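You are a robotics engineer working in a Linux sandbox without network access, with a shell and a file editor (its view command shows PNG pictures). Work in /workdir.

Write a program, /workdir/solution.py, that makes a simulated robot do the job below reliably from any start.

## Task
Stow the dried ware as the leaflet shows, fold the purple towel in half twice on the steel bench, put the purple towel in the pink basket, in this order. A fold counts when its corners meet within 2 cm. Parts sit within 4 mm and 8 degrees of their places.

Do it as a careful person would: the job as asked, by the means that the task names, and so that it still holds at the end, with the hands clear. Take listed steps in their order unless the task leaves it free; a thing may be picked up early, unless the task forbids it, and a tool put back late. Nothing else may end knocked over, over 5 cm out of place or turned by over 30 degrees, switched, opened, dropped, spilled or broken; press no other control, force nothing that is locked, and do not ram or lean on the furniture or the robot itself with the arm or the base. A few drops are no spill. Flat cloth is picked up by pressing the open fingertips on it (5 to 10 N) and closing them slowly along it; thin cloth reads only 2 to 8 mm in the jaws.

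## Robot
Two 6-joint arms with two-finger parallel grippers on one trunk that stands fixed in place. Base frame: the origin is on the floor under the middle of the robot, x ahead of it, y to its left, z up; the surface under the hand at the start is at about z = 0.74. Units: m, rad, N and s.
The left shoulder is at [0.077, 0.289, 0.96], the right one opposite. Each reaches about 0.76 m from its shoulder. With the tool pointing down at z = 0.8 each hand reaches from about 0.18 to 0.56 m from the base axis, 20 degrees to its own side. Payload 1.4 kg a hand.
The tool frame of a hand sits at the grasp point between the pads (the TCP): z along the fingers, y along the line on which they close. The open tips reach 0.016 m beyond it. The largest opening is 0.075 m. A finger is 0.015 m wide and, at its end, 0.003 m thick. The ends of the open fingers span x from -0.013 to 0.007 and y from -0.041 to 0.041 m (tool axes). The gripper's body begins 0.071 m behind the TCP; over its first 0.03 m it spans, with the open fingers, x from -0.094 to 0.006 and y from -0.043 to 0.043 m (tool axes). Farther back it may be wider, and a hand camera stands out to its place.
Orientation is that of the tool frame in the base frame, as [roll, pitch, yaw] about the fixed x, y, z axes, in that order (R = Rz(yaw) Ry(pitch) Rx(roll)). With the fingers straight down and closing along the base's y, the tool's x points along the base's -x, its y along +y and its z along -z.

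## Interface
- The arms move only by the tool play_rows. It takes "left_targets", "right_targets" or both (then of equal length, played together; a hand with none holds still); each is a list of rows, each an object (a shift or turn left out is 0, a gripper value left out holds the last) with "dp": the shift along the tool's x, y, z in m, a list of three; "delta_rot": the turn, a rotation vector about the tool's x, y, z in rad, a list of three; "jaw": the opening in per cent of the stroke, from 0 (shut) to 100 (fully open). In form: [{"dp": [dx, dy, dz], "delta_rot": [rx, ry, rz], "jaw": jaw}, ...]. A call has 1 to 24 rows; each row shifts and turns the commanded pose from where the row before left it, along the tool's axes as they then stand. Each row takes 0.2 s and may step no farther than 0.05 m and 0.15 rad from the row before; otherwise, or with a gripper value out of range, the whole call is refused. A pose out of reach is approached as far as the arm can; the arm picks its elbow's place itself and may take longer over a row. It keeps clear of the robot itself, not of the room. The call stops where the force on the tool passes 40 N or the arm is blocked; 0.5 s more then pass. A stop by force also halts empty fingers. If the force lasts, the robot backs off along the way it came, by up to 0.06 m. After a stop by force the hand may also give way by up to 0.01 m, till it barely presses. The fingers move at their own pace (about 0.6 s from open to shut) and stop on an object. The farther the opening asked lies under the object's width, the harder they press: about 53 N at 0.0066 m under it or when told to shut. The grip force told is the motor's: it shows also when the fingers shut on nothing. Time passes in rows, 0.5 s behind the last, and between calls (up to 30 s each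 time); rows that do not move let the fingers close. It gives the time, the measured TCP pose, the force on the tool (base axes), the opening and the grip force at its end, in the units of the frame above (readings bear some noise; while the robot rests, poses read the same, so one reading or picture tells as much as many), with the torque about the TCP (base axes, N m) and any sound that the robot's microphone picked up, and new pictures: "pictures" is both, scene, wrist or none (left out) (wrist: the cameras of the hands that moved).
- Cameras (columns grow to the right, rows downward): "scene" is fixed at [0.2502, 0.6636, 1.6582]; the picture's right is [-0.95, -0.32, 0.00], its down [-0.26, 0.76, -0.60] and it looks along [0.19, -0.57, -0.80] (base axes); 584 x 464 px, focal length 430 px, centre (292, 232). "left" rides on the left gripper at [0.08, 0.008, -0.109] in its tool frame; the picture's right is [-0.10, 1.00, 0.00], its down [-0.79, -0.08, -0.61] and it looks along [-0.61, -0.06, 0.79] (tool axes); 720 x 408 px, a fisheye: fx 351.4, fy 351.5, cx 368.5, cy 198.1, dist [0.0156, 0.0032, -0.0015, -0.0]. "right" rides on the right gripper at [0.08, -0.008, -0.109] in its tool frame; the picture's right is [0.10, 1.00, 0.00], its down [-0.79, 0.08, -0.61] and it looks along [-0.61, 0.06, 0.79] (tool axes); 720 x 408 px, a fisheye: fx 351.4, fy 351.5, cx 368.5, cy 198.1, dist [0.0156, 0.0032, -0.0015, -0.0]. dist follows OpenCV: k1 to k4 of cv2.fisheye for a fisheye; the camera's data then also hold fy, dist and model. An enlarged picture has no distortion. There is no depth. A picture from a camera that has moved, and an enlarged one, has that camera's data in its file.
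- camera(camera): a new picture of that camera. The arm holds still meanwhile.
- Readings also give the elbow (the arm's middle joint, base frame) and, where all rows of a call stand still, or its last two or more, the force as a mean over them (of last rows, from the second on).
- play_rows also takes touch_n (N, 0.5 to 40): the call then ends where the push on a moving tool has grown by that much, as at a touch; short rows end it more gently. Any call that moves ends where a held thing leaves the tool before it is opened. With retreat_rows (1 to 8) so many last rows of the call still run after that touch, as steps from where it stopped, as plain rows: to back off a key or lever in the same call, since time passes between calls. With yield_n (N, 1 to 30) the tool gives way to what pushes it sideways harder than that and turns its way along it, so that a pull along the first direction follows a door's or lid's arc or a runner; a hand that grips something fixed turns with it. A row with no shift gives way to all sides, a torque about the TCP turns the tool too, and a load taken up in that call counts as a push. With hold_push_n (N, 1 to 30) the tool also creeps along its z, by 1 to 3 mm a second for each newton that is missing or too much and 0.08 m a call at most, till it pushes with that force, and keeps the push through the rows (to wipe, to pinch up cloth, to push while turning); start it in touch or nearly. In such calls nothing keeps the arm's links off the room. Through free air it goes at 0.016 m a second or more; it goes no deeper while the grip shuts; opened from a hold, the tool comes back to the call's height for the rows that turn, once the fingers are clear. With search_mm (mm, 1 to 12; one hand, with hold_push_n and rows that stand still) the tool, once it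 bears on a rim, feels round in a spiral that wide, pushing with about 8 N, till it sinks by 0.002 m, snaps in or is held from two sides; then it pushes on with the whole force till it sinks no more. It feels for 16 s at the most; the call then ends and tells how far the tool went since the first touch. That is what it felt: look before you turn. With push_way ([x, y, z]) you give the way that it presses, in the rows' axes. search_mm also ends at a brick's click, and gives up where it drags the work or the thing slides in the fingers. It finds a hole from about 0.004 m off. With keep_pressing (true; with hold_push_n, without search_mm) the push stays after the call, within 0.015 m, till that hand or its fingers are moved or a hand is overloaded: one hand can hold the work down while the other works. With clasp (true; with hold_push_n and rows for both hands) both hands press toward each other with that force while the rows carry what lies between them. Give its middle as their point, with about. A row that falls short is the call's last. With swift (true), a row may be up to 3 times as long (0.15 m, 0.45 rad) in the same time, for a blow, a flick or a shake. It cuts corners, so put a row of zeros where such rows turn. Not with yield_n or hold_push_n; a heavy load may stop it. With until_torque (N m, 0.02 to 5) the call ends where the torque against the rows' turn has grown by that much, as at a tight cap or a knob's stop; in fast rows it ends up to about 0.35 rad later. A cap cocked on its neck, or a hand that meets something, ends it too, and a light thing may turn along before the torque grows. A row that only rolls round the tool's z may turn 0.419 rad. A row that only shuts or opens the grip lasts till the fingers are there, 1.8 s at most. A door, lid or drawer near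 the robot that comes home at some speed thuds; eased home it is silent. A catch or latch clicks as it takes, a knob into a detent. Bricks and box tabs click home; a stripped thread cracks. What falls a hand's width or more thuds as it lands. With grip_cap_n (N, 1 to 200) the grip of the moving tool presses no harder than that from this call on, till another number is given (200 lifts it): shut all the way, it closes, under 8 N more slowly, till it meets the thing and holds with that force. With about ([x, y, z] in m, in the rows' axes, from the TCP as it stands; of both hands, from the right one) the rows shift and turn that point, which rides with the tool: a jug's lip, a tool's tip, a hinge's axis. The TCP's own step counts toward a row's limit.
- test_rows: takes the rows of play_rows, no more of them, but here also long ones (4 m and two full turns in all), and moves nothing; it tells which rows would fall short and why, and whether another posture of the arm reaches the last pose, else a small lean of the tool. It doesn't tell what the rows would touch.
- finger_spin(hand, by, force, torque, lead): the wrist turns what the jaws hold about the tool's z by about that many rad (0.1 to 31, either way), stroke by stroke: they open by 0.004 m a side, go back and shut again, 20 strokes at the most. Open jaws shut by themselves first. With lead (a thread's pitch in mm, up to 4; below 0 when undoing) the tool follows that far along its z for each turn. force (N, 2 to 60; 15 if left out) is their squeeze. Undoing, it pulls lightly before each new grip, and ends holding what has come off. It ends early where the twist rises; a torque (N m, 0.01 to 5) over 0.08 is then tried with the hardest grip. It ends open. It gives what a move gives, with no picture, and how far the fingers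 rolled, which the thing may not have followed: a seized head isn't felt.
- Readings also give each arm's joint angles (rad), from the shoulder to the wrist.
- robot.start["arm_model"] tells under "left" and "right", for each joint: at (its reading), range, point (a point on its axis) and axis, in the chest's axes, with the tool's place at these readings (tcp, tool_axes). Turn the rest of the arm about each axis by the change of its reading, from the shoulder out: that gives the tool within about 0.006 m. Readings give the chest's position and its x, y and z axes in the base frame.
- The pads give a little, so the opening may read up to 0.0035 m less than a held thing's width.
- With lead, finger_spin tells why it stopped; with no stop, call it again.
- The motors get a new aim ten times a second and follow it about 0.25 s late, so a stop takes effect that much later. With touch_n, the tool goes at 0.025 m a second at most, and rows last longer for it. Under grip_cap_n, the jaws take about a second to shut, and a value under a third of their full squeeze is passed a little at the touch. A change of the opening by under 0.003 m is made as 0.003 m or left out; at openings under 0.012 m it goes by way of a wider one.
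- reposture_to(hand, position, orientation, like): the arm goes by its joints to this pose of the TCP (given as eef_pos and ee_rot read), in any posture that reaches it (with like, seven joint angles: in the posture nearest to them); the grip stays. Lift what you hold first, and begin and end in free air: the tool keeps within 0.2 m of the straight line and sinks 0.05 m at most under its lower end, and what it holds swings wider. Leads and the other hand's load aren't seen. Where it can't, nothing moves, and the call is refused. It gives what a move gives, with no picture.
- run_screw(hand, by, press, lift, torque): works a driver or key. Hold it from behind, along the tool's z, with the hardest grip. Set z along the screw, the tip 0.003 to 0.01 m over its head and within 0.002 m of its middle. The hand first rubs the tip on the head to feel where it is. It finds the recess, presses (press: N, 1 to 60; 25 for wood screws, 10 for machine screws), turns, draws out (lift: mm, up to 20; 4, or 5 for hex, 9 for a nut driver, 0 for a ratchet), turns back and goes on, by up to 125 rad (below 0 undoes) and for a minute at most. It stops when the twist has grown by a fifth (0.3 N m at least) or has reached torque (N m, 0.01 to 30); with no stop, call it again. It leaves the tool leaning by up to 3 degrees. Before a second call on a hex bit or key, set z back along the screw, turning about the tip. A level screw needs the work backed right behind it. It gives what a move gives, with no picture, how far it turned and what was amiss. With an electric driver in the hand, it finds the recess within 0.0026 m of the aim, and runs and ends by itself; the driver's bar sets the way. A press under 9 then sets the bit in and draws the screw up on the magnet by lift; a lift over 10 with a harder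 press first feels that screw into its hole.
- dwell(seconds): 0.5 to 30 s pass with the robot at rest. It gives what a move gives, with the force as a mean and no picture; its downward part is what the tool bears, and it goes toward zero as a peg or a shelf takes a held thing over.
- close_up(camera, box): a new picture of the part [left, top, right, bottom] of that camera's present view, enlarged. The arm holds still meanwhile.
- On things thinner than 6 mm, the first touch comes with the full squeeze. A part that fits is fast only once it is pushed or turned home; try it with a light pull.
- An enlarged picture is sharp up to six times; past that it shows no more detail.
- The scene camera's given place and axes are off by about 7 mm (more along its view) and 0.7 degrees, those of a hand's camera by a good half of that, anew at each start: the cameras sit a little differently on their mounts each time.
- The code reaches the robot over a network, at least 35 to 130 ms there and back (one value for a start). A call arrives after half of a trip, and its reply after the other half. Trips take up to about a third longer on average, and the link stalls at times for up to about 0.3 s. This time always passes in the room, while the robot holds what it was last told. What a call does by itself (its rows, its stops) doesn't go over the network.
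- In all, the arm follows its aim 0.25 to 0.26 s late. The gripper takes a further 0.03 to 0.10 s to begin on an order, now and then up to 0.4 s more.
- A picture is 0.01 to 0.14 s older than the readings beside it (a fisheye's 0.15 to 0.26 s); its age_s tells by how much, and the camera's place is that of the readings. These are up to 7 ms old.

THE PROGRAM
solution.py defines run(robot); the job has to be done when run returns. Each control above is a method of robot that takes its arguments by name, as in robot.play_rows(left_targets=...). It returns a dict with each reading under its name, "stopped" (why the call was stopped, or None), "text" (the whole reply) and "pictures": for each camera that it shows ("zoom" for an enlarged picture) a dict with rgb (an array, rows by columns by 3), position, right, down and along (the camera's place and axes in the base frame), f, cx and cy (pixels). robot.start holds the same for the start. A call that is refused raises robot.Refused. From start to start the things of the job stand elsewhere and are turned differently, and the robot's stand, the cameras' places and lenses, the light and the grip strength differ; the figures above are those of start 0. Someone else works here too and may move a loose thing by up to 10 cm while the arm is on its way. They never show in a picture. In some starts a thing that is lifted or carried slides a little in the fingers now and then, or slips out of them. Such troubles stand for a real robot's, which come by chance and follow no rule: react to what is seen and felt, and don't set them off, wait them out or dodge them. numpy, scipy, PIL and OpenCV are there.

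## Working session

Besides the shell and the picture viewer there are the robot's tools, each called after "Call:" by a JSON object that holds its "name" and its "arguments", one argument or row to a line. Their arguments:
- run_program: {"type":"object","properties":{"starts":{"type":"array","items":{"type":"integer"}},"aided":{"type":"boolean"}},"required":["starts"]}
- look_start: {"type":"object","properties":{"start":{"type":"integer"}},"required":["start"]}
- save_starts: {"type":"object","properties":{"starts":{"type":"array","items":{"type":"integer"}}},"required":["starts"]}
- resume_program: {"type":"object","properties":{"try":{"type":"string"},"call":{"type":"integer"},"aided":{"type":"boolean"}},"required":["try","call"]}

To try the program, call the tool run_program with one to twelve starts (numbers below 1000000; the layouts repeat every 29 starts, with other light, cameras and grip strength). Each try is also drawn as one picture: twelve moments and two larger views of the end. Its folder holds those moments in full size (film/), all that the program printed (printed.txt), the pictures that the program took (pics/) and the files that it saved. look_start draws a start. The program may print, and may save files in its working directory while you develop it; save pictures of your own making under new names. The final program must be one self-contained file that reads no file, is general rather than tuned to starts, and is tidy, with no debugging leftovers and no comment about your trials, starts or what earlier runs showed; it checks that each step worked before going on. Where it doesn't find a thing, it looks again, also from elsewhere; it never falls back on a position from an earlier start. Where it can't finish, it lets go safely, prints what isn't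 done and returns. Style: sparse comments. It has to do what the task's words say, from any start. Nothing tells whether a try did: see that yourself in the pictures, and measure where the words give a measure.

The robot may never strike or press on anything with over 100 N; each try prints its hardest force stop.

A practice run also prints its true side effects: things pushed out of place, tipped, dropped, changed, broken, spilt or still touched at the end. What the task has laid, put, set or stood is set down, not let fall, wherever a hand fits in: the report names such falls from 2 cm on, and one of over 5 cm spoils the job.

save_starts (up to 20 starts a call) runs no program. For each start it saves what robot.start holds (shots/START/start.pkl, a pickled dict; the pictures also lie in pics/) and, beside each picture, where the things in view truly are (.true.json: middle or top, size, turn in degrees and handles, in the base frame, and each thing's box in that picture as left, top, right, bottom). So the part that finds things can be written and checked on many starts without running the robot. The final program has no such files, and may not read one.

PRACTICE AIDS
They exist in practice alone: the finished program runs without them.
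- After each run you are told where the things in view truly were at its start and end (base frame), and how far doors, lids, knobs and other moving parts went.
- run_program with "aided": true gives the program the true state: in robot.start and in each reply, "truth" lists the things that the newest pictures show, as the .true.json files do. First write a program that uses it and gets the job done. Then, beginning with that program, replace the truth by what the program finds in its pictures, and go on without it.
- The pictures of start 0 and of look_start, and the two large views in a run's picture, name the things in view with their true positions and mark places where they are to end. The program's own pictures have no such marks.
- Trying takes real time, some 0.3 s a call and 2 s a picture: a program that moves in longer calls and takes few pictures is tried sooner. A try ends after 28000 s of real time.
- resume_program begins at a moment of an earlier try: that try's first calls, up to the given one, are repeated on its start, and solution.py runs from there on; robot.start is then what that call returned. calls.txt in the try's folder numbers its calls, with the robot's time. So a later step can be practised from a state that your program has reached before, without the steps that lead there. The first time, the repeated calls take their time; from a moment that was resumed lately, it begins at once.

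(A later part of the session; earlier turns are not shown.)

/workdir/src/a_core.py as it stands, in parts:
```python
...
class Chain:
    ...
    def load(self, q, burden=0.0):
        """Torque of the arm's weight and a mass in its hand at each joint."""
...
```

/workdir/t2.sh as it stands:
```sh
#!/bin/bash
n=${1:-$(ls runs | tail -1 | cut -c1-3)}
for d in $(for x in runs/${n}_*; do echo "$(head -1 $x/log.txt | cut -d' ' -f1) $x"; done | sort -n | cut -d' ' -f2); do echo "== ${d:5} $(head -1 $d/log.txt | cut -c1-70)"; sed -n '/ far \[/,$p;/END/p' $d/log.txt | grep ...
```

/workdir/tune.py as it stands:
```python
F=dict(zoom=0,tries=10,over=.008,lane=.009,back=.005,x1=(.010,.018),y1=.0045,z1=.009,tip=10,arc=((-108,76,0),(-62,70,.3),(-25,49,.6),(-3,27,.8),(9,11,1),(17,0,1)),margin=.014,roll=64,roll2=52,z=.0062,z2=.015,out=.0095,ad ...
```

```bash
cd /workdir; ./t2.sh 082 'GAPS|REL (gap|edge|shift|laid|far)|CYC (bef|aft)|AGAIN|END|slide '
```

```text
== 082_start117 0 {'tries': 9}
far A(413 -265 2) B(417 5 16)
AD(0 -2 10) BC(2 -2 7)
edge [2.8 3.3] [402. 360.]
slide [0.3521 0.0236 0.743 ] [0.3513 0.0398 0.743 ] -0.33904847493673174 0.0 left -135 0
AD(0 -2 10) BC(0 -4 20)
edge [22.2 22.3] [403. 361.]
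slide [0.3525 0.0414 0.743 ] [0.3525 0.0247 0.743 ] 9.001155376608949e-11 0.0 left -135 0
AD(-1 -2 10) BC(3 -2 7)
edge [ 9. 10.] [406. 364.]
gap 3.1 [ 1.3 -4.2 17.1]
laid A(68 12 21) B(53 -175 108) C(61 -192 109) D(64 11 15)
edge [5.  5.5] [412. 392.]
shift 11.0 depth 13.3 14.2
AB(3 -3 3) AC(8 -7 5) AD(-3 -1 -4) BC(5 -4 2) BD(-6 2 -7) CD(-11 6 -9)
edge [4.3 5.9] [421. 396.]
slide [0.3649 0.0932 0.743 ] [0.3649 0.1078 0.743 ] -0.0 0.0 left -135 0
AB(6 -3 4) AC(11 -8 8) AD(-3 -1 -6) BC(5 -5 4) BD(-9 2 -10) CD(-14 7 -14)
edge [13.6 15.4] [423. 398.]
before B(6 -3 4) C(11 -8 8) D(-3 -1 -6) top 40 MAX 21
gap 5.2 [ 1.1 -6.  18.5]
after  B(8 -6 2) C(15 -10 7) D(-4 -3 -4) top 32 MAX 23
== 082_start124 1 {'tries': 9}
far A(397 -265 3) B(405 4 16)
far A(397 -258 3) B(399 14 9)
far A(396 -258 3) B(401 13 7)
AD(-4 0 10) BC(2 -6 23)
edge [15.6 17. ] [388. 346.]
gap 3.4 [ 1.5  0.9 19.5]
laid A(65 26 11) B(52 -171 105) C(63 -197 107) D(68 17 7)
edge [27.7 27.2] [394. 374.]
shift 11.0 depth 14.7 16.1
AB(2 2 2) AC(8 -5 20) AD(3 -8 -3) BC(6 -7 18) BD(1 -10 -5) CD(-5 -3 -23)
edge [28.6 30.2] [404. 379.]
slide [0.3495 0.115  0.743 ] [0.3495 0.0913 0.743 ] -0.0 0.0 left -135 0
AB(2 0 2) AC(8 -8 10) AD(3 -7 -6) BC(6 -8 8) BD(1 -7 -8) CD(-5 1 -16)
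edge [15.4 15.4] [407. 382.]
before B(2 0 2) C(8 -8 10) D(3 -7 -6) top 39 MAX 17
gap 5.1 [ 1.  -6.3 19.2]
after  B(3 -2 0) C(11 -9 4) D(6 -4 -6) top 33 MAX 15
== 082_start118 2 {'tries': 9}
far A(410 -262 2) B(419 9 14)
AD(0 1 8) BC(0 -1 11)
edge [11.3 11.3] [407. 365.]
gap 3.4 [ 2.  -1.1 18.7]
laid A(59 22 22) B(54 -173 105) C(62 -195 105) D(58 12 17)
edge [15.2 14.6] [413. 393.]
shift 11.0 depth 12.3 12.3
AB(9 2 2) AC(14 -4 7) AD(-1 -9 -5) BC(5 -6 5) BD(-10 -11 -7) CD(-15 -5 -12)
edge [13.  13.8] [424. 399.]
before B(9 2 2) C(14 -4 7) D(-1 -9 -5) top 40 MAX 20
gap 5.8 [ 2.2 -5.9 17.6]
after  B(9 3 -4) C(17 -1 1) D(-1 -8 -3) top 37 MAX 20
== 082_start125 3 {'tries': 9}
far A(417 -265 2) B(427 0 16)
AD(2 -1 9) BC(-5 0 12)
edge [-1.1  0.2] [412. 370.]
slide [ 0.3642 -0.0372  0.743 ] [ 0.3656 -0.018   0.743 ] 0.5761184693277244 0.0 left -135 0
AD(2 0 9) BC(-3 1 9)
edge [13.   6.8] [413. 371.]
gap 3.1 [ 3.2 -6.  18.7]
laid A(97 -1 6) B(58 -176 113) C(61 -195 123) D(95 -12 1)
edge [-7.2 -5.9] [419. 399.]
laid A(100 12 19) B(57 -159 113) C(60 -177 123) D(102 -0 12)
edge [10.2 13.1] [419. 399.]
shift 11.0 depth 19.0 12.8
AB(-25 7 9) AC(-23 8 15) AD(2 -13 -6) BC(2 1 6) BD(27 -20 -15) CD(25 -21 -21)
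edge [13.7 15. ] [454. 429.]
before B(-25 7 9) C(-23 8 15) D(2 -13 -6) top 39 MAX 39
gap 4.9 [ 1.3 -6.6 16.9]
after  B(-22 -1 13) C(-20 -0 21) D(3 -12 -5) top 32 MAX 37
== 082_start121 4 {'tries': 9}
far A(402 -262 2) B(409 10 15)
AD(7 3 9) BC(-9 5 12)
edge [16.5 15.4] [398. 356.]
gap 3.2 [ 2.2  0.2 20.5]
laid A(69 9 22) B(55 -171 102) C(56 -193 116) D(73 -6 14)
edge [9.  8.8] [404. 384.]
shift 11.0 depth 16.3 15.2
AB(2 -6 3) AC(-1 -7 8) AD(3 -16 -7) BC(-3 -1 5) BD(1 -10 -10) CD(4 -9 -15)
edge [11.2  9.9] [415. 390.]
before B(2 -6 3) C(-1 -7 8) D(3 -16 -7) top 41 MAX 18
gap 5.3 [  1.1 -12.   19.5]
after  B(7 -10 4) C(5 -11 7) D(5 -15 -3) top 37 MAX 16
== 082_start119 5 {'tries': 9}
far A(411 -263 2) B(419 8 14)
AD(0 1 10) BC(-4 3 10)
edge [9.7 7.3] [404. 362.]
gap 3.3 [ 1.2 -6.  17.7]
laid A(67 9 19) B(58 -173 105) C(63 -194 108) D(62 4 13)
edge [-3.  -3.8] [410. 390.]
laid A(61 42 12) B(61 -166 110) C(64 -179 109) D(62 29 11)
edge [31.4 30.3] [410. 390.]
laid A(61 23 24) B(60 -177 108) C(63 -192 109) D(61 11 16)
edge [10.8 10. ] [410. 390.]
shift 11.0 depth 15.7 13.3
AB(13 -7 -2) AC(14 -9 3) AD(1 -12 -7) BC(1 -2 5) BD(-12 -5 -5) CD(-13 -3 -10)
edge [11. 10.] [418. 393.]
before B(13 -7 -2) C(14 -9 3) D(1 -12 -7) top 36 MAX 17
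gap 5.3 [  2.1 -11.8  20.1]
after  B(16 -8 -6) C(18 -9 1) D(2 -8 -5) top 30 MAX 20
== 082_start122 6 {'tries': 9}
far A(414 -263 3) B(419 7 15)
AD(1 4 10) BC(-4 2 11)
edge [11.6 10.4] [402. 360.]
gap 3.7 [ 2.8 -3.2 16.9]
laid A(62 21 18) B(60 -178 108) C(62 -194 111) D(62 10 14)
edge [15.9 15.1] [408. 388.]
shift 11.0 depth 14.8 13.5
AB(12 -6 3) AC(12 -8 12) AD(0 -11 -4) BC(0 -2 9) BD(-12 -5 -7) CD(-12 -3 -16)
edge [15.3 14.7] [420. 395.]
before B(12 -6 3) C(12 -8 12) D(0 -11 -4) top 35 MAX 20
gap 5.2 [ 2.1 -7.3 17.3]
after  B(15 -6 -5) C(18 -7 -1) D(0 -9 -4) top 33 MAX 19
== 082_start127 7 {'tries': 9}
far A(413 -263 2) B(419 7 15)
AD(4 0 9) BC(-1 2 6)
edge [0.8 1. ] [403. 361.]
slide [ 0.3539 -0.0266  0.743 ] [ 0.3524 -0.008   0.743 ] -0.6431586741494755 0.0 left -135 0
AD(4 0 9) BC(0 1 17)
edge [23.4 23.5] [406. 364.]
slide [ 0.3539 -0.0062  0.743 ] [ 0.3527 -0.0241  0.743 ] -0.5297594069529197 0.0 left -135 0
AD(4 0 9) BC(1 0 6)
edge [ 8.7 10.2] [409. 367.]
gap 2.8 [ 0.9 -3.  17.6]
laid A(62 8 18) B(50 -165 100) C(60 -192 109) D(62 5 14)
edge [ 0.  -0.7] [415. 395.]
laid A(64 33 11) B(49 -154 102) C(60 -181 109) D(67 25 7)
edge [27.1 27. ] [415. 395.]
shift 11.0 depth 11.7 13.2
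AB(7 2 4) AC(10 -1 14) AD(3 -9 -2) BC(3 -3 10) BD(-4 -11 -6) CD(-7 -8 -16)
edge [30.7 33.3] [425. 400.]
slide [0.3683 0.0678 0.743 ] [0.3683 0.041  0.743 ] -0.0 0.0 left -135 0
AB(8 0 3) AC(11 -5 7) AD(3 -6 -6) BC(3 -5 4) BD(-5 -6 -9) CD(-8 -1 -13)
edge [ 9.7 11. ] [425. 400.]
before B(8 0 3) C(11 -5 7) D(3 -6 -6) top 36 MAX 15
gap 5.2 [ -0.  -10.3  18.7]
after  B(11 -0 -2) C(18 -5 0) D(3 -7 -6) top 42 MAX 18
== 082_start120 8 {'tries': 9}
far A(400 -261 2) B(408 11 15)
AD(-2 -2 8) BC(-1 -1 4)
edge [2.6 2.9] [391. 349.]
slide [ 0.3412 -0.0731  0.743 ] [ 0.3417 -0.0566  0.743 ] 0.22863006600773872 0.0 left -135 0
AD(-1 -3 8) BC(0 0 6)
edge [21.7 23.3] [393. 351.]
slide [ 0.3421 -0.0552  0.743 ] [ 0.339  -0.0727  0.743 ] -1.2803306578676938 0.0 left -135 0
AD(-1 -2 8) BC(0 0 4)
edge [5.7 8.6] [396. 354.]
gap 3.3 [ 0.4 -4.9 18.3]
laid A(68 4 18) B(56 -178 112) C(58 -195 115) D(63 2 15)
edge [-6.  -5.9] [402. 382.]
laid A(72 29 15) B(57 -163 112) C(58 -181 114) D(71 19 13)
edge [25. 25.] [402. 382.]
shift 11.0 depth 10.7 13.6
AB(2 10 4) AC(3 6 14) AD(-1 -10 0) BC(1 -4 10) BD(-3 -20 -4) CD(-4 -16 -14)
edge [34.5 35.9] [410. 385.]
slide [0.3572 0.0209 0.743 ] [ 0.3572 -0.0085  0.743 ] -0.0 0.0 left -135 0
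AB(3 3 9) AC(5 -1 12) AD(0 -9 -6) BC(2 -4 3) BD(-3 -12 -15) CD(-5 -8 -18)
edge [15.  15.8] [412. 387.]
before B(3 3 9) C(5 -1 12) D(0 -9 -6) top 38 MAX 20
gap 4.8 [ 0.7 -5.4 19.4]
after  B(6 7 4) C(8 5 10) D(-1 -7 -2) top 31 MAX 19
== 082_start116 9 {'tries': 9}
far A(399 -263 2) B(404 9 16)
AD(2 0 10) BC(-3 -1 12)
edge [10.3  9. ] [389. 347.]
gap 3.5 [ 2.  -4.6 19. ]
laid A(66 3 20) B(54 -170 107) C(61 -193 115) D(65 -1 14)
edge [1.9 1.3] [395. 375.]
laid A(64 18 22) B(52 -158 106) C(59 -181 114) D(66 7 16)
edge [15.9 15.1] [395. 375.]
shift 11.0 depth 15.0 13.7
AB(7 0 4) AC(8 -3 12) AD(2 -11 -4) BC(1 -3 8) BD(-5 -11 -8) CD(-6 -8 -16)
edge [17.6 18.4] [407. 382.]
before B(7 0 4) C(8 -3 12) D(2 -11 -4) top 39 MAX 19
gap 6.2 [ 2.3 -3.3 19.5]
after  B(10 -2 -1) C(14 -3 5) D(1 -11 -4) top 40 MAX 18
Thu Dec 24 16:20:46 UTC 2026
```

```bash
cd /workdir; sed -i 's/dx=.011/dx=.001/' tune.py
cat > t45.py <<'G'
import pickle,glob,numpy as np,sys,os
for d in sorted(glob.glob('runs/*_start*')):
    if not os.path.exists(d+'/tape.pkl') or d[5:8] not in sys.argv[1:]: continue
    try: st,calls=pickle.load(open(d+'/tape.pkl','rb'))
    except Exception as e: continue
    prev={}; hands=None; out=[]
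    for i,(n,k,r) in enumerate(calls):
        if 'left_eef_pos' in r: hands=[np.array(r[s+'_eef_pos']) for s in('left','right')]; t=r['time_s']; gaps=[r[s+'_finger_gap'] for s in ('left','right')]
        now={}
        for x in r.get('truth',[]):
            p=np.array(x.get('centre',x.get('top',[0,0,0])))
            now.setdefault(x['name'],[]).append(p)
        for nme,ps in now.items():
            for p in ps:
                if nme in prev and hands and n=='play_rows':
                    dd=min(np.linalg.norm(p-q) for q in prev[nme])
                    if dd>.012 and p[2]<.78 and min(np.linalg.norm(p-h) for h in hands)>.075 and 'towel' not in nme: out.append('%s@%d t%.0f %.0fmm hand %.0f'%(nme.split()[-1],i,t,dd*1e3,1e3*min(np.linalg.norm(p-h) for h in hands)))
            prev[nme]=(prev.get(nme,[])+ps)[-400:]
    if out: print(d[5:],out[:3])
G
python3 t45.py 044 045 046 047 048 049 050 058 067 068 069 070 071 072 073 074 078 082 2>&1 | cut -c1-170 | head -50
```

```text
047_start0 ['tray@12 t24 780mm hand 300']
047_start1 ['tray@6 t15 780mm hand 244', 'tray@71 t136 286mm hand 441']
047_start14 ['tray@12 t23 780mm hand 304']
047_start2 ['tray@12 t23 780mm hand 296']
047_start4 ['tray@12 t26 780mm hand 295']
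047_start6 ['tray@3 t8 780mm hand 214']
049_start0 ['tray@12 t24 780mm hand 301']
049_start14 ['tray@12 t22 780mm hand 303']
049_start2 ['tray@12 t22 780mm hand 298']
049_start3 ['tray@12 t25 780mm hand 298']
049_start4 ['tray@12 t23 780mm hand 295']
049_start6 ['tray@3 t8 780mm hand 214']
050_start29 ['tray@12 t24 780mm hand 301', 'tray@28 t67 286mm hand 218', 'ladle@290 t479 24mm hand 108']
050_start30 ['tray@6 t15 780mm hand 245', 'tray@275 t420 286mm hand 177', 'ladle@285 t439 26mm hand 108']
050_start31 ['tray@12 t23 780mm hand 294', 'bowl@195 t316 80mm hand 96', 'tray@284 t446 299mm hand 178']
050_start34 ['tray@12 t24 780mm hand 297', 'basin@28 t64 45mm hand 99', 'tray@266 t404 286mm hand 176']
050_start35 ['tray@3 t8 780mm hand 213', 'bowl@204 t333 45mm hand 119', 'tray@321 t502 306mm hand 185']
050_start36 ['tray@28 t66 286mm hand 215', 'ladle@258 t424 23mm hand 104', 'ladle@259 t426 192mm hand 100']
050_start38 ['tray@12 t24 780mm hand 295', 'tray@27 t65 286mm hand 232', 'bowl@146 t239 56mm hand 95']
050_start41 ['tray@6 t16 780mm hand 243', 'tray@271 t444 286mm hand 173', 'ladle@280 t464 25mm hand 106']
058_start0 ['tray@12 t22 780mm hand 300', 'tray@283 t440 286mm hand 177', 'ladle@291 t457 23mm hand 107']
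058_start1 ['tray@6 t14 780mm hand 245', 'tray@265 t406 286mm hand 179', 'ladle@274 t424 25mm hand 112']
058_start2 ['tray@12 t22 780mm hand 298', 'tray@278 t417 299mm hand 176', 'ladle@287 t433 25mm hand 108']
058_start4 ['tray@12 t24 780mm hand 295', 'tray@258 t399 286mm hand 172', 'ladle@266 t415 25mm hand 106']
058_start6 ['tray@3 t8 780mm hand 214', 'tray@316 t489 306mm hand 187', 'ladle@325 t507 25mm hand 106']
058_start9 ['tray@27 t63 286mm hand 232', 'ladle@319 t494 23mm hand 109', 'ladle@320 t496 206mm hand 107']
067_start100 ['tray@12 t24 780mm hand 300']
067_start87 ['tray@12 t23 780mm hand 302']
067_start88 ['tray@6 t14 780mm hand 246', 'bowl@23 t47 12mm hand 75']
067_start90 ['tray@12 t24 780mm hand 296']
067_start91 ['tray@12 t23 780mm hand 294']
067_start92 ['tray@12 t23 780mm hand 296', 'bowl@30 t62 89mm hand 126']
067_start93 ['tray@3 t8 780mm hand 214']
067_start95 ['tray@3 t7 780mm hand 209']
067_start96 ['tray@12 t22 780mm hand 299']
067_start98 ['tray@12 t23 780mm hand 293']
067_start99 ['tray@12 t23 780mm hand 299']
068_start87 ['tray@12 t23 780mm hand 300']
068_start88 ['tray@6 t14 780mm hand 246']
068_start90 ['tray@12 t24 780mm hand 297']
068_start91 ['tray@12 t23 780mm hand 294', 'bowl@23 t47 12mm hand 79']
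068_start93 ['tray@3 t8 780mm hand 214']
068_start94 ['tray@12 t23 780mm hand 302', 'bowl@44 t89 44mm hand 143']
068_start95 ['tray@3 t6 780mm hand 209']
068_start96 ['tray@12 t22 780mm hand 296']
068_start98 ['tray@12 t22 780mm hand 296', 'bowl@23 t46 12mm hand 77']
068_start99 ['tray@12 t22 780mm hand 299']
069_start116 ['tray@12 t23 780mm hand 303']
069_start117 ['tray@6 t15 780mm hand 245', 'bowl@23 t47 12mm hand 76']
069_start119 ['tray@12 t24 780mm hand 297']
```

```bash
cd /workdir; sed -n 120,424p src/e_ware.py
```

```text
        super().__init__(room)
        self.stack, self.upset = [], []
        self.last_seen, self.dropped = room.stand.p, False

    def offset(self, thing):
        return at(thing.point(0, 0, 0.04) - self.room.stand.p, 0)

    def seat(self):
        """Where the foot of the next vessel belongs."""
        axis, level = self.room.stand.p, len(self.stack)
        if level < 3:
            return at(axis, BENCH + SEATS[level])
        off, usual = limited(self.offset(self.stack[-1]), 0.008), BENCH + SEATS[2] + BOWL_STEP * (level - 3)
        z = usual + 0.7 * np.clip(self.stack[-1].p[2] - usual, -0.004, 0.006)
        return at(axis + off - limited(off, 0.0015), z + BOWL_STEP)

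    def hover(self):
        return max([BENCH + 0.04] + [t.p[2] + t.kind.height for t in self.stack]) + 0.012

    def plan(self, arm, thing, seat):
        """The pinch that suits both the vessel's place and its seat; None if there is none."""
        seated, home, plans = Thing(thing.kind, seat), arm.azimuth(seat) + 180, []
        for side in (1, -1):
            for lean in (0, -12, -24, -36, -45):
                there = min(self.ease(arm, *pinch_pose(seated, home + a, side, lean), 0.02, self.stack,
                                      self.hover() - seat[2], 0.12) for a in range(-90, 91, 10))
                if there < 1:
                    here, azimuth = min((self.ease(arm, *pinch_pose(thing, a, side, lean), AJAR, [thing], 0.07), a)
                                        for a in range(0, 360, 10))
                    plans.append((here + there + abs(lean) / 100, azimuth, side, lean))
        return min(plans)[1:] if plans and min(plans)[0] < 5 else None

    def spare_places(self, kind, near):
        """Free flat places for a vessel between the robot and the stand, the nearest first."""
        room, places = self.room, []
        for x in np.arange(0.27, room.stand.p[0] - 0.04, 0.02):
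            for y in np.arange(-0.5, 0.3, 0.02) + room.stand.p[1]:
                z = room.ground(vec(x, y, 0), kind.discs[-1][0])
                if z and all(dist((x, y), t.p) > t.kind.radius + kind.radius + 0.02 for t in room.things if t.kind.discs):
                    places.append(vec(x, y, z))
        return sorted(places, key=lambda p: dist(p, near))

    def route(self, thing):
        """The arm that takes a vessel, and where to: its seat or, if that is too far, within the other arm's reach."""
        arm, seat = self.nearest_arm(thing.p), self.seat()
        for hand in (arm, self.other(arm)):
            if self.plan(hand, thing, seat):
                return hand, seat, True
        for place in self.spare_places(thing.kind, self.other(arm).foot)[:120:4]:
            if self.plan(arm, thing, place) and self.plan(self.other(arm), Thing(thing.kind, place), seat):
                return arm, place, False
        raise GiveUp(f"a {thing.kind.name} is out of reach")

    def relocate(self, view, thing):
        """Replaces a listed vessel by what this picture shows of it."""
        self.room.forget(thing)
        self.last_seen = thing.p
        seen = self.room.locate(view, thing.kind, thing.p)
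        if seen is None:
            raise Again("it is not where it was")
        self.room.things.append(seen)
        log('   moved %.1f tilt %.1f' % (1e3 * dist(seen.p, thing.p), seen.tilt))
        return seen

    def pick(self, arm, thing, seat):
        body, room = self.body, self.room
        for _ in range(4):
            pinch = self.plan(arm, thing, seat)
            log('plan', thing.kind.name, arm.side, pinch, body.reply['time_s'])
            if pinch is None:
                raise Again("there is no pinch for it")
            p, R = pinch_pose(thing, *pinch)
            self.travel(arm, p - 0.035 * R[:, 2] + 0.025 * UP, R, 0.88, jaw=AJAR, rest=3)
            before, thing = thing, self.relocate(room.look(arm), thing)
            if dist(before.p, thing.p) < 0.012:
                break
        p, R = pinch_pose(thing, *pinch)
        body.go(arm, p - 0.02 * R[:, 2], R, step=0.02, rest=3)
        before, thing = thing, self.relocate(room.snap(arm), thing)
        if dist(before.p, thing.p) > 0.006:
            raise Again("it was moved")
        p, R = pinch_pose(thing, *pinch)
        body.trim(arm, p - 0.02 * R[:, 2], R, 0.002, 1)
        body.shift(arm, 0.02 * R[:, 2], step=0.008, rest=1)
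        body.trim(arm, p, R, 0.001, 2)
        log('   miss', (R.T @ (arm.p - p) * 1e3).round(1))
        p, R = arm.pose
        room.forget(thing)
        body.grip([arm], 0.012, 2)
        body.grip([arm], 0)
        arm.burden = PINCH[thing.kind][4]
        body.shift(arm, 0.015 * UP, step=0.008, rest=3)
        return self.in_hand(arm, room.snap(arm), (thing.kind, R.T @ (thing.p - p), R.T @ thing.R))

    def holding(self, arm, held, centre, spin=0.0, R=None):
        """The hand's pose that holds the vessel upright at a place, turned by whole facets."""
        R = arm.R if R is None else R
        R = upright(R @ held[2][:, 2]) @ R
        yaw = bearing(R @ held[2][:, 0])
        R = about(UP, FACET * round((yaw + spin) / FACET) - yaw) @ R
        return centre - R @ held[1], R

    def best_spin(self, arm, held, seat, high):
        for spare in (0.02, -0.04, -0.1):
            cost, spin = min((self.ease(arm, *self.holding(arm, held, seat, s), 0.02, self.stack, high - seat[2], spare)
                              + abs(s) / 2000, s) for s in np.arange(-180, 180, FACET))
            if cost < 5:
                return spin
        raise Again("it sits badly in the hand")

    def carry(self, arm, held, seat, high):
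        """Brings a vessel over its seat, as low as the things on the way allow."""
        low = BENCH + 0.072
        first = self.holding(arm, held, at(self.carried(arm, held).p, low))
        last = self.holding(arm, held, at(seat, high), self.best_spin(arm, held, seat, high))
        before = last[0] - 0.1 * heading(arm.azimuth(seat)) * (high > low), last[1]
        middle = arm.midway(first, before)
        middle = self.holding(arm, held, at(middle[0] + middle[1] @ held[1], max(high, low)), R=middle[1])
        self.body.move({arm: [first, middle, before, last]}, step=0.03, angle=0.1, rest=3)
        return self.in_hand(arm, self.room.look(arm, [self.carried(arm, held)]), held)

    def set_down(self, arm, held, seat, nested):
        """Lets a vessel go just above its seat, where the outer finger is still clear of the rim below."""
        body, room, kind = self.body, self.room, held[0]
        away = unit(at(seat - arm.p, 0))
        tight = nested and kind is SMALL_BASIN
        seat = seat + (0.002 * UP + 0.0055 * away if tight else 0.003 * UP if nested and kind is BOWL else 0.0015 * UP)
        p, R = self.holding(arm, held, seat + 0.007 * UP)
        body.trim(arm, at(p, arm.p[2]), R, 0.002, 1)
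        body.shift(arm, (p[2] - arm.p[2]) * UP, step=0.012, rest=1)
        body.trim(arm, p, R, 0.001, 2)
        held = self.in_hand(arm, room.snap(arm), held)
        body.trim(arm, *self.holding(arm, held, seat), 0.001, 3)
        log('   near ', ((self.carried(arm, held).p - at(room.stand.p, BENCH)) * 1e3).round(1), arm.force, tru(body.reply))
        body.shift(arm, -0.002 * away, jaw=arm.gap + (0.0055 if tight else 0.012), rest=1)
        log('   open ', ((self.carried(arm, held).p - at(room.stand.p, BENCH)) * 1e3).round(1), arm.force, tru(body.reply))
        arm.burden = 0
        if tight:
            body.grip([arm], arm.gap + 0.012, 4, 0.0062 * arm.R[:, 1] * np.sign(arm.R[:, 1] @ away))
        body.shift(arm, -(PINCH[kind][3] + 0.012) * arm.R[:, 2] - 0.005 * away * tight, step=0.006)
        log('   back ', 'away', away[:2].round(2), arm.force, tru(body.reply))
        body.shift(arm, 0.035 * UP - 0.005 * arm.R[:, 2], jaw=AJAR, rest=3)

    def measure(self, arm, kind, around, view=None, others=()):
        """The vessel that lies at a place in the stack, or None."""
        thing = Thing(kind, around, spread=vec(0.004, 0.004, 0.002, 0.03, 0.03, 1e-5) if kind is BOWL else STANDING)
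        view = view or self.room.look(arm, [thing])
        clear = view.polish(thing, others)
        log('   measure', kind.name[0], '%.2f' % clear, (self.offset(thing)[:2] * 1e3).round(1), 'z %.1f tilt %.1f' % ((thing.p[2] - BENCH) * 1e3, thing.tilt), tru(self.body.robot.last, 3), ''.join(t.kind.name[0] for t in view.marks))
        thing.landmark = False
        return thing if clear > 0.8 * CLEAR[kind] else None

    def look_at_ring(self, arm, tilt=24, roll=90):
        ring = self.room.stand.p
        self.park(self.other(arm))
        p = at(ring - 0.085 * heading(arm.azimuth(ring)), max(0.87, self.hover() + 0.045))
        self.travel(arm, *arm.leaned(p, tool(arm.azimuth(ring), tilt, roll), 0.1), jaw=AJAR, rest=3)
        return self.room.look(arm)

    def exposed(self):
        """The vessels of the stack that can still be seen and moved, from the top down."""
        return self.stack[::-1][:2 if len(self.stack) == 2 else 1]

    def remeasure(self, arm):
        for hand in (arm, self.other(arm)):
            view, seen = self.look_at_ring(hand), []
            for thing in self.exposed():
                seen.append(self.measure(hand, thing.kind, thing.p, view, [t for t in seen if t]))
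                if seen[-1]:
                    self.stack[self.stack.index(thing)] = self.room.things[self.room.things.index(thing)] = seen[-1]
            if seen[0]:
                return
        raise Again("the top of the stack is not seen")

    def nudge_pose(self, centre, kind, azimuth, tilt, pull):
        """The pose in which both open fingers just touch a vessel's near rim, from inside or outside."""
        radius, height = RIMS[kind][not pull]
        x, y, z = (0.0064, 0.0041, 0.002) if pull else (-0.008, 0, 0.013)
        R = tool(azimuth, tilt)
        return centre + height * UP - np.sqrt(radius ** 2 - (FORK / 2 + y) ** 2) * heading(azimuth) - R @ vec(x, 0, z), R

    def centre(self):
        """Moves the stack's top to the middle: the two fingers, like a fork, pull or push a near rim."""
        body, exposed, ways = self.body, self.exposed(), []
        nudges = [(exposed[0], self.offset(exposed[0]), True)]
        if len(self.stack) != 3:
            nudges.append((exposed[-1], np.mean([self.offset(t) for t in exposed], axis=0), False))
        for (thing, off, pull), arm, aside in product(nudges, body.arms, range(-45, 46, 15)):
            goal = at(self.room.stand.p + self.offset(thing) - off, thing.p[2])
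            azimuth = arm.azimuth(goal) + aside
            poses = [self.nudge_pose(goal, thing.kind, azimuth, tilt, pull) for tilt in range(28, 46, 3)]
            pose = next((pose for pose in poses if arm.spare(pose[0] + 0.012 * heading(azimuth) + 0.02 * UP, pose[1]) > 0.08), None)
            back = heading(azimuth) * (1 if pull else -1)
            if pose and off @ back > 0.0012 and self.ease(arm, *pose, FORK, self.stack) < 1:
                ways.append((unit(off) @ back - abs(aside) / 400 + 0.1 * (dist(arm.p, goal) < 0.25), arm, pose, back, off))
        score, arm, (p, R), back, off = max(ways, key=lambda w: w[0], default=(0, None, (0, 0), 0, 0))
        if score < 0.4:
            return False
        log('   nudge', arm.side, back.round(2), np.degrees(np.arccos(-R[2, 2])).round())
        self.park(self.other(arm))
        start = p + off + 0.004 * back
        self.travel(arm, start + 0.025 * UP, R, max(0.9, self.hover() + 0.03), jaw=FORK, rest=3)
        self.room.look(arm)
        body.go(arm, start, R, step=0.01, rest=1)
        body.trim(arm, start, R, 0.001, 2)
        body.shift(arm, p - start, step=0.002, rest=1)
        body.trim(arm, p, R, 0.0007, 2)
        log('   nudged', ((arm.p - p) * 1e3).round(1), arm.force, tru(body.reply))
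        body.move({arm: [(p + 0.006 * back + 0.003 * UP, R), (p + 0.008 * back + 0.03 * UP, R)]}, step=0.008)
        self.remeasure(arm)
        return True

    def learn_ring(self):
        """Looks at the empty ring from the postures in which the hands will work there."""
        left, right = self.body.arms
        for arm, tilt, roll in ((left, 24, -90), (left, 24, 90), (right, 24, -90), (right, 42, 90)):
            self.look_at_ring(arm, tilt, roll)
        self.room.fixed = len(self.room.views)

    def add(self, thing):
        self.stack.append(thing)
        self.room.things.append(thing)

    def seek(self, kind):
        """Looks for a vessel that is not where it should be: on the stack, where it was last, then everywhere."""
        room, seat = self.room, self.seat()
        if dist(self.last_seen, seat) < 0.15:
            arm = self.nearest_arm(seat)
            seen = self.measure(arm, kind, seat, self.look_at_ring(arm))
            if seen and seen.p[2] > seat[2] - 0.005 and seen.tilt < 12:
                return self.add(seen)
        sweep = [vec(x, y + room.stand.p[1], BENCH) for x in (0.3, 0.52) for y in (-0.55, -0.3, -0.05, 0.2)]
        sweep.sort(key=lambda p: dist(p, self.last_seen))
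        for place, aside in [(self.last_seen, 0), (self.last_seen, 40), *[(p, 0) for p in sweep]]:
            view = self.view_of(self.nearest_arm(place), at(place, BENCH + 0.04), aside)
            if view and (seen := room.locate(view, kind, at(place, BENCH), 0.25)):
                log('   found', seen.p, seen.tilt)
                self.upset += [seen.p] * self.dropped
                self.dropped = False
                return room.things.append(seen)
        raise GiveUp(f"a {kind.name} was not found")

    def loose(self, kind):
        return [t for t in self.room.all_of(kind) if t not in self.stack]

    def put_back(self, arm):
        """After a mishap: lowers what may still be in the fingers till it stands, and lets go."""
        if arm.burden:
            self.last_seen, self.dropped = at(arm.p, BENCH), True
        if arm.burden and arm.gap > 0.0012:
            with suppress(Again):
                self.body.shift(arm, (BENCH + 0.045 - arm.p[2]) * UP, step=0.005, touch_n=8)
        self.withdraw(arm)

    def take_one(self, kind):
        """One attempt to bring a vessel of this kind to the stack, or nearer to it."""
        room = self.room
        if len(self.loose(kind)) < ORDER[len(self.stack):].count(kind):
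            return self.seek(kind)
        thing = min(self.loose(kind), key=lambda t: dist(t.p, room.stand.p) + any(dist(t.p, p) < 0.03 for p in self.upset))
        arm, seat, nested = self.route(thing)
        self.park(self.other(arm))
        try:
            held = self.pick(arm, thing, seat)
            held = self.carry(arm, held, seat, self.hover() if nested else BENCH + 0.072)
            self.set_down(arm, held, seat, nested)
        except Again:
            self.put_back(arm)
            raise
        self.last_seen = seat
        if nested:
            seen = self.measure(arm, kind, seat)
            if seen and seen.p[2] > seat[2] - 0.005:
                self.add(seen)
        elif seen := room.locate(room.look(arm), kind, seat):
            room.things.append(seen)

    def is_true(self, within):
        return all(np.linalg.norm(self.offset(thing)) < within for thing in self.exposed())

    def true_up(self):
        """Checks the vessel that was set last, by a second look where in doubt, and nudges it to its place."""
        within = 0.002 if len(self.stack) < 5 else 0.003
        if len(self.stack) in (2, len(ORDER)) or not self.is_true(within):
            self.remeasure(min(self.body.arms, key=lambda arm: dist(arm.p, self.room.stand.p)))
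        for nudges in range(3):
            if self.is_true(within + 0.0004 * nudges) or not self.centre():
                return

    def run(self):
        self.learn_ring()
        for level, kind in enumerate(ORDER):
            for _ in range(3 * TRIES):
                try:
                    if len(self.stack) > level:
                        self.true_up()
                        break
                    self.take_one(kind)
                except Again as why:
                    log('   AGAIN', why)
                    for arm in self.body.arms:
                        if arm.p[2] < 0.87:
                            self.withdraw(arm)
            if len(self.stack) == level:
                raise GiveUp(f"a {kind.name} could not be stacked")
```

```bash
cd /workdir; cat src/f_ladles.py; cat e7.py
```

```text
LYING, PROPPED = vec(0.003, 0.003, 0.0012, 0.03, 0.01, 0.02), vec(0.005, 0.005, 0.006, 0.15, 0.06, 0.03)
# How far in front of the rail's axis a handle belongs, and how far under the peg its hole's middle then lies.
FROM_RAIL, HOLE_PLAY = 0.0343, 0.0058
LADLE_MASS = 0.07


def middle_of(ladle):
    return ladle.point(0.09, 0, 0.01)


def fit_ladle(view, p, R, others):
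    """A lying ladle, fitted from a first guess; and how clearly it shows."""
    fits = []
    for spread, first in ((LYING, 1500), (PROPPED, 4000)):
        ladle = Thing(LADLE, p, R, spread, (p + 0.09 * R[:, 0], R))
        ladle.landmark = False
        fits.append((view.polish(ladle, others, first) - 0.04 * len(fits), ladle))
        if fits[0][0] > CLEAR[LADLE] + 0.05:
            break
    return max(fits, key=lambda f: f[0])


def find_ladles(view, around, span, others=()):
    """The ladles that lie face up within span of a place: first their cups, then the way their handles point."""
    probe, found = Thing(CUP, at(around, TRAY_FLOOR)), []
    trials = grid((span, 0.005), (span, 0.005))
    trials = trials[view.sees(view.project(probe.p + CUP_AT + trials[:, :3]), -20)]
    trials = (trials[:, None] + np.arange(6)[:, None] * vec(0, 0, 0, 0, 0, np.pi / 3)).reshape(-1, 6)
    score = view.votes(probe, trials, 3, 32, 0.6) if len(trials) else vec(0)
    turns = grid((0.004, 0.004), (0.004, 0.004), None, None, None, (np.pi, 0.015))
    for _ in range(10):
        if score.max() < 0.35:
            break
        cup = trials[score.argmax(), :3]
        score[np.linalg.norm(trials[:, :3] - cup, axis=1) < 0.015] = 0
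        best = turns[view.votes(Thing(LADLE, probe.p + cup), turns, 3, 80, 0.7).argmax()]
        clear, ladle = fit_ladle(view, probe.p + cup + best[:3], turn(best[3:]), others)
        found.append((clear * min(1, len(view.visible(ladle, others)) / len(ladle.outline) / 0.7), ladle))
        if found[-1][0] > CLEAR[LADLE]:
            score[np.linalg.norm(probe.p + trials[:, :3] - at(ladle.p, TRAY_FLOOR), axis=1) < 0.045] = 0
    found.sort(key=lambda f: -f[0])
    log('   ladles', np.round([f[0] for f in found], 2))
    found = [ladle for clear, ladle in found if clear > CLEAR[LADLE]]
    return [a for i, a in enumerate(found) if all(min(dist(a.p, b.p), 2 * dist(middle_of(a), middle_of(b))) > 0.05 for b in found[:i])]


def cup_pose(ladle, azimuth, side, slope, lean):
    """The hand's pose for a pinch on the rim of a ladle's cup."""
    square = tool(azimuth + 180, slope, 90 * side)
    R = square @ about((0, 1, 0), lean)
    p = (CUP_RADIUS - 0.0005) * heading(azimuth) + 0.011 * square[:, 2] - TIP * R[:, 2] + 0.002 * R[:, 0]
    return ladle.point(*(CUP_AT + CUP_AXES @ p)), ladle.R @ CUP_AXES @ R


def handle_pose(ladle, lean):
    """The hand's pose for a grip on the handle's edges, by the hole, with the tips on the support."""
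    R = about(UP, bearing(ladle.R[:, 0])) @ HANDLE_AXES @ tool(0, -lean)
    return ladle.point(HOLE[0] - 0.024, 0, 0) - TIP * R[:, 2], R


class Hanging(Job):
    """Hangs the ladles: each is fetched by its cup, laid down nearer and taken again by its handle."""

    def __init__(self, room):
        super().__init__(room)
        self.arm = self.nearest_arm(room.stand.point(*PEGS[1][1]))
        self.last_seen = None

    def scan(self, place, aside):
        """The ladles at and around a place; they replace those that were taken to lie there."""
        room, view = self.room, self.view_of(self.arm, at(place, BENCH + 0.01), aside, 0.29)
        found = find_ladles(view, place, 0.2, room.things) if view else []
        for old in room.all_of(LADLE):
            if dist(middle_of(old), place) < 0.03 or any(dist(old.p, new.p) < 0.05 for new in found):
                room.forget(old)
        room.things += found
        return sorted(found, key=lambda ladle: dist(middle_of(ladle), self.arm.foot))

    def seek(self):
        """Yields loose ladles: from where one was last, then from everywhere."""
        stand = self.room.stand
        known = [self.last_seen] if self.last_seen is not None else []
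        known += sorted(map(middle_of, self.room.all_of(LADLE)), key=lambda p: dist(p, self.arm.foot))
        sweep = [stand.point(x, y, 0) for y in (-0.53, -0.72, -0.33, -0.13) for x in (0.04, -0.13, -0.3)]
        sweep.sort(key=lambda p: dist(p, known[0]) if known else 0)
        for place, aside in [*[(p, aside) for p in known for aside in (0, 30)], *[(p, 0) for p in sweep]]:
            yield from self.scan(place, aside)

    def recheck(self, ladle):
        """The ladle as a picture from close by shows it."""
        clear, seen = fit_ladle(self.room.look(self.arm), ladle.p, ladle.R, self.room.things)
        log('   recheck %.2f' % clear, ((seen.p - ladle.p) * 1e3).round(1), 'tilt %.1f' % seen.tilt, lerr(self.room.robot.last, seen))
        self.room.forget(ladle)
        if clear < CLEAR[LADLE]:
            raise Again("it is not where it was")
        return seen

    def handle_plan(self, ladle):
        """The cost of the best grip on the handle, and the tool's lean in it."""
        if ladle.tilt > 6:
            return 9.0, 0
        poses = {lean: handle_pose(ladle, lean) for lean in (0, 10, 20, -10)}
        return min((self.ease(self.arm, p + 0.01 * UP, R, 0.04, [ladle], 0.06, 0.1) + abs(lean) / 100, lean)
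                   for lean, (p, R) in poses.items())

    def landings(self, ladle):
        """Flat free places from which a ladle can be taken by its handle, with their cost."""
        room, out = self.room, []
        for radius in (0.37, 0.41, 0.45):
            for azimuth in range(-60, 61, 10):
                for aside in (-100, -85, -70, -55, 55, 70, 85, 100):
                    R = about(UP, azimuth + aside)
                    p = at(self.arm.foot + radius * heading(azimuth) - 0.09 * R[:, 0], 0)
                    points = [p + x * R[:, 0] for x in (0, 0.1, 0.2)]
                    heights = {room.ground(q, 0.03) for q in points}
                    if len(heights) == 1 and None not in heights and p[0] > 0.25 and all(
                            dist(q, t.p) > t.kind.radius + 0.08 for q in points for t in room.things if t.kind.radius and t is not ladle):
                        laid = Thing(LADLE, at(p, heights.pop()), R)
                        cost = self.handle_plan(laid)[0] + dist(middle_of(laid), middle_of(ladle))
                        out.append((cost + abs(wrap(azimuth + aside - bearing(ladle.R[:, 0]))) / 200, laid))
        return sorted([o for o in out if o[0] < 5], key=lambda o: o[0])

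    def cup_plan(self, ladle):
        """The pinch on the cup, and where to lay the ladle with it; None if there is none."""
        arm, landings = self.arm, self.landings(ladle)[:25]
        pinches = [(a, side, slope, lean) for a in (-105, -90, -75, -60, 60, 75, 90, 105, -135, 135, 180) for side in (1, -1)
                   for slope in (35, 45, 55) for lean in (-20, 0, 20)]
        costs = [self.ease(arm, *cup_pose(ladle, *c), 0.014, [ladle], 0.05) + abs(abs(c[0]) - 75) / 200 + c[2] / 80 for c in pinches]
        for cost, pinch in sorted(zip(costs, pinches)):
            plans = [(c + self.ease(arm, *cup_pose(laid, *pinch), 0.014, [ladle], 0.05), laid) for c, laid in landings if cost < 5]
            if plans and min(plans, key=lambda p: p[0])[0] < 5:
                return pinch, min(plans, key=lambda p: p[0])[1]
        return None

    def fetch(self, ladle, pinch, laid):
        """Lays a ladle down nearer."""
        arm, body = self.arm, self.body
        log('fetch', pinch, laid.p, round(bearing(laid.R[:, 0])), body.reply['time_s'])
        p, R = cup_pose(ladle, *pinch)
        self.travel(arm, p - 0.03 * R[:, 2] + 0.015 * UP, R, 0.85, jaw=AJAR, rest=3)
        ladle = self.recheck(ladle)
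        p, R = cup_pose(ladle, *pinch)
        body.go(arm, p - 0.018 * R[:, 2], R, step=0.015, jaw=0.02, rest=1)
        body.trim(arm, p - 0.018 * R[:, 2], R, 0.002, 1)
        body.shift(arm, 0.018 * R[:, 2], step=0.008, rest=1)
        body.trim(arm, p, R, 0.0015, 2)
        p, R = arm.pose
        body.grip([arm], 0.008, 2)
        body.grip([arm], 0)
        arm.burden = LADLE_MASS
        body.shift(arm, 0.035 * UP, step=0.012)
        log('   lifted', arm.gap, ltru(body.reply, ladle.p))
        if arm.gap < 0.0008:
            raise Again("it is not in the hand")
        spin = laid.R @ ladle.R.T
        p, R = laid.p + spin @ (p - ladle.p), spin @ R
        body.go(arm, p + 0.035 * UP, R, step=0.025, angle=0.08)
        body.go(arm, p + 0.002 * UP, R, step=0.01, rest=1)
        log('   laid', arm.gap, arm.force, ltru(body.reply, laid.p))
        body.grip([arm], 0.016, 2)
        arm.burden, self.last_seen = 0, middle_of(laid)
        body.move({arm: [(p - 0.025 * R[:, 2] + 0.003 * UP, R), (p - 0.03 * R[:, 2] + 0.04 * UP, R)]}, step=0.012)

    def take(self, ladle, lean):
        """Grips a lying ladle by its handle and lifts it."""
        arm, body = self.arm, self.body
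        log('take', lean, body.reply['time_s'])
        p, R = handle_pose(ladle, lean)
        self.travel(arm, p + 0.05 * UP, R, 0.85, jaw=0.045, rest=3)
        ladle = self.recheck(ladle)
        p, R = handle_pose(ladle, lean)
        body.go(arm, p + 0.012 * UP, R, step=0.015, jaw=0.036, rest=1)
        body.trim(arm, p + 0.012 * UP, R, 0.001, 2)
        body.shift(arm, -0.016 * UP, step=0.005, rest=2)
        log('   down', ((arm.p - p) * 1e3).round(1), arm.force)
        body.grip([arm], 0.022, 3)
        body.grip([arm], 0)
        arm.burden = LADLE_MASS
        held = LADLE, R.T @ (ladle.p - p) + vec(R[:, 0] @ (p - arm.p), 0, 0), R.T @ ladle.R
        body.shift(arm, 0.025 * UP, step=0.008, rest=3)
        if arm.gap < 0.015:
            raise Again("it is not gripped by its edges")
        return self.in_hand(arm, self.room.snap(arm), held)

    def on_peg(self, peg, forward=FROM_RAIL, drop=HOLE_PLAY):
        """A ladle that hangs plumb, so far in front of the rail, with its hole so far under the peg's line."""
        stand, (root, tip) = self.room.stand, PEGS[peg]
        R = stand.R @ about((0, 1, 0), -90) @ HANDLE_AXES.T
        hole = stand.point(*(root + (tip - root) * forward / (root - tip)[0])) - drop * UP
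        return Thing(LADLE, hole - R @ HOLE, R, vec(0.005, 0.0015, 0.0008, 0.015, 0.015, 0.08), (hole, stand.R))

    def holding(self, held, ladle):
        R = ladle.R @ held[2].T
        return ladle.p - R @ held[1], R

    def look_at_rack(self):
        for doubt in (0.015, 0.025, 0.05):
            view = self.room.take_in(self.room.snap(self.arm), doubt)
            log('   rack', ''.join(t.kind.name[0] for t in view.marks), np.round(view.agreement(self.room.stand), 2), np.degrees(view.x).round(2))
            if self.room.stand in view.marks:
                return view
        raise Again("the rack is not seen")

    def face(self, peg, back=0.07, tilt=90, doubt=0.0):
        """Brings the open hand before a peg, and looks."""
        stand = self.room.stand
        self.park(self.other(self.arm))
        self.travel(self.arm, stand.point(*(PEGS[peg][1] - vec(back, 0, 0.012))), stand.R @ tool(0, tilt), 0.88, jaw=OPEN, rest=3)
        return self.room.take_in(self.room.snap(self.arm), doubt) if doubt else self.look_at_rack()

    def measure(self, peg, view):
        """How far in front of the rail a ladle hangs on a peg; None if there is none."""
        fits = []
        for forward in (FROM_RAIL, 0.02, 0.046):
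            ladle = self.on_peg(peg, forward)
            fits.append((view.polish(ladle, first=3000) - 0.02 * (forward != FROM_RAIL), forward - ladle.x[0]))
        clear, forward = max(fits)
        log('   peg', peg, np.round(fits, 4).tolist(), 'x %.1f' % (75 - 1e3 * forward), htru(self.room.robot.last))
        return forward if clear > CLEAR[LADLE] else None

    def swing(self, held, first, last):
        """The hand's way that carries a ladle from one pose to another, its cup in a straight line."""
        return [self.holding(held, Thing(LADLE, *blend((first.p, first.R), (last.p, last.R), t))) for t in np.linspace(0, 1, 6)]

    def thread(self, held, peg):
        """Puts the hole over the peg's end; gives the grip as it then is, or None if the handle met the peg."""
        arm, body = self.arm, self.body
        body.go(arm, *self.holding(held, self.on_peg(peg, 0.068, 0)), step=0.015, rest=3)
        for _ in range(3):
            held = self.in_hand(arm, self.look_at_rack(), held)
            p, R = self.holding(held, self.on_peg(peg, 0.064, 0))
            close = np.linalg.norm(arm.p - p) < 0.002
            body.trim(arm, p, R, 0.0007, 3)
            if close:
                break
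            body.dwell()
        log('   before', ((arm.p - p) * 1e3).round(1), arm.force, htru(body.reply))
        p, R = self.holding(held, self.on_peg(peg, 0.046, 0))
        if body.shift(arm, p - arm.p, step=0.004, rest=3, touch_n=9):
            return None
        now = self.in_hand(arm, self.room.snap(arm), held)
        short = np.linalg.norm(self.carried(arm, now).point(*HOLE) - self.on_peg(peg, 0.046, 0).origin)
        log('   in', ((arm.p - p) * 1e3).round(1), 'short %.1f' % (1e3 * short), arm.force, htru(body.reply))
        return now if short < 0.0065 else None

    def release(self, held, peg):
        """Brings a ladle along its peg to its place, lowers it and lets go."""
        arm, body = self.arm, self.body
        for drop in (0.001, HOLE_PLAY - 0.0005):
            p, R = self.holding(held, self.on_peg(peg, FROM_RAIL, drop))
            body.shift(arm, p - arm.p, step=0.004, rest=1)
        body.trim(arm, p, R, 0.001, 2)
        body.grip([arm], 0.04, 4)
        arm.burden = 0
        log('   open', ((arm.p - p) * 1e3).round(1), arm.force, htru(body.reply))
        body.shift(arm, -0.05 * R[:, 2], step=0.015)

    def hang(self, ladle, lean, peg):
        arm, body = self.arm, self.body
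        held = self.take(ladle, lean)
        low, high = Thing(LADLE, at(ladle.p, BENCH + 0.04), ladle.R), self.on_peg(peg, 0.11, -0.015)
        body.move({arm: self.swing(held, low, high)}, step=0.025, angle=0.08)
        for _ in range(3):
            with suppress(Again):
                if threaded := self.thread(held, peg):
                    return self.release(threaded, peg)
            if arm.gap < 0.01:
                raise Again("it has slipped out")
        body.move({arm: [*self.swing(held, high, low), self.holding(held, ladle)]}, step=0.02, angle=0.08)
        raise Again("it does not go on the peg")

    def shift_along(self, peg, forward):
        """Takes hold of a hung ladle again and brings it to its place."""
        arm, body, flat = self.arm, self.body, Thing(LADLE, np.zeros(3))
        p, R = handle_pose(flat, 0)
        held = LADLE, -R.T @ (p - 0.003 * UP), R.T
        p, R = self.holding(held, self.on_peg(peg, forward))
        body.move({arm: [(p - 0.04 * R[:, 2], R), (p, R)]}, step=0.015, jaw=0.04, rest=1)
        body.trim(arm, p, R, 0.001, 2)
        body.grip([arm], 0, 5)
        arm.burden = LADLE_MASS
        body.shift(arm, 0.004 * UP, rest=1)
        self.release(held, peg)

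    def put_back(self):
        """After a mishap: lowers a ladle that lies in the fingers, lets go and backs out."""
        arm = self.arm
        if arm.burden:
            self.last_seen = at(arm.p + 0.1 * arm.R[:, 0] * (arm.gap > 0.01 or arm.p[2] > 0.83), BENCH)
            if arm.gap > 0.0008 and arm.p[2] < 0.83:
                with suppress(Again):
                    self.body.shift(arm, (BENCH + 0.02 - arm.p[2]) * UP, step=0.005, touch_n=8)
        self.withdraw(arm)

    def bring_one(self, peg):
        """One attempt to hang a ladle, or to bring one nearer; tells whether it was brought to the peg."""
        for ladle in self.seek():
            cost, lean = self.handle_plan(ladle)
            self.last_seen = middle_of(ladle)
            if cost < 5:
                self.hang(ladle, lean, peg)
                self.last_seen = None
                return True
            if plan := self.cup_plan(ladle):
                self.fetch(ladle, *plan)
                return False
        raise GiveUp("no ladle was found within reach")

    def fill(self, peg):
        may_hang, shifts = False, 0
        for _ in range(2 * TRIES):
            try:
                forward = self.measure(peg, self.face(peg)) if may_hang else None
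                if forward is None:
                    may_hang = self.bring_one(peg)
                elif abs(forward - FROM_RAIL) < 0.0025 or shifts == 3:
                    return
                else:
                    shifts += 1
                    self.shift_along(peg, forward)
            except Again as why:
                log('   AGAIN', why)
                may_hang = may_hang or self.arm.p[2] > 0.95
                self.put_back()
        raise GiveUp("a ladle could not be hung")

    def run(self):
        for peg, back, tilt, doubt in ((1, 0.1, 70, 0.05), (0, 0.04, 90, 0.04), (2, 0.05, 90, 0.02)):
            self.face(peg, back, tilt, doubt)
        self.body.shift(self.arm, -0.08 * self.arm.R[:, 2])
        for peg in range(LADLES):
            self.fill(peg)
def run(robot):
  robot=Tape(robot); T0=time.time()
  try:
    b=Robot(robot); room=surveyed(b); report(room)
    for c in robot.calls: tru(c[2]); towel(c[2],room)
    room.sxy=STANDXY[0]
    st=Stacking(room); st.run(); log('END1',tru(robot.last,9),b.reply['time_s'],time.time()-T0)
    h=Hanging(room); h.run(); log('END2',htru(robot.last),b.reply['time_s'],time.time()-T0)
    job=Folding(room); job.park(b.right); job.park(b.left); b.dwell(); checkpoint('room',robot,room)
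    T={tuple(np.round(t['centre'],2)):t for c in robot.calls for t in things(c[2],'tray')}
    log('END3',[(((t.p-room.stand.p)*1e3).round(1),round(bearing(t.R[:,0]),1)) for t in room.all_of(TRAY)],[(((vec(*t['centre'])-room.sxy)*1e3).round(1),t['yaw'],t['size']) for t in T.values()])
    peek(job,b.left,room.stand.point(-.3,.105,.008),0,35,.14,120)
  except (Again,GiveUp) as e: log('END',e,b.reply['text'][b.reply['text'].find('hand out')-6:][:200])
  finally: log('wall',time.time()-T0,'cpu',time.process_time()); robot.save()
```

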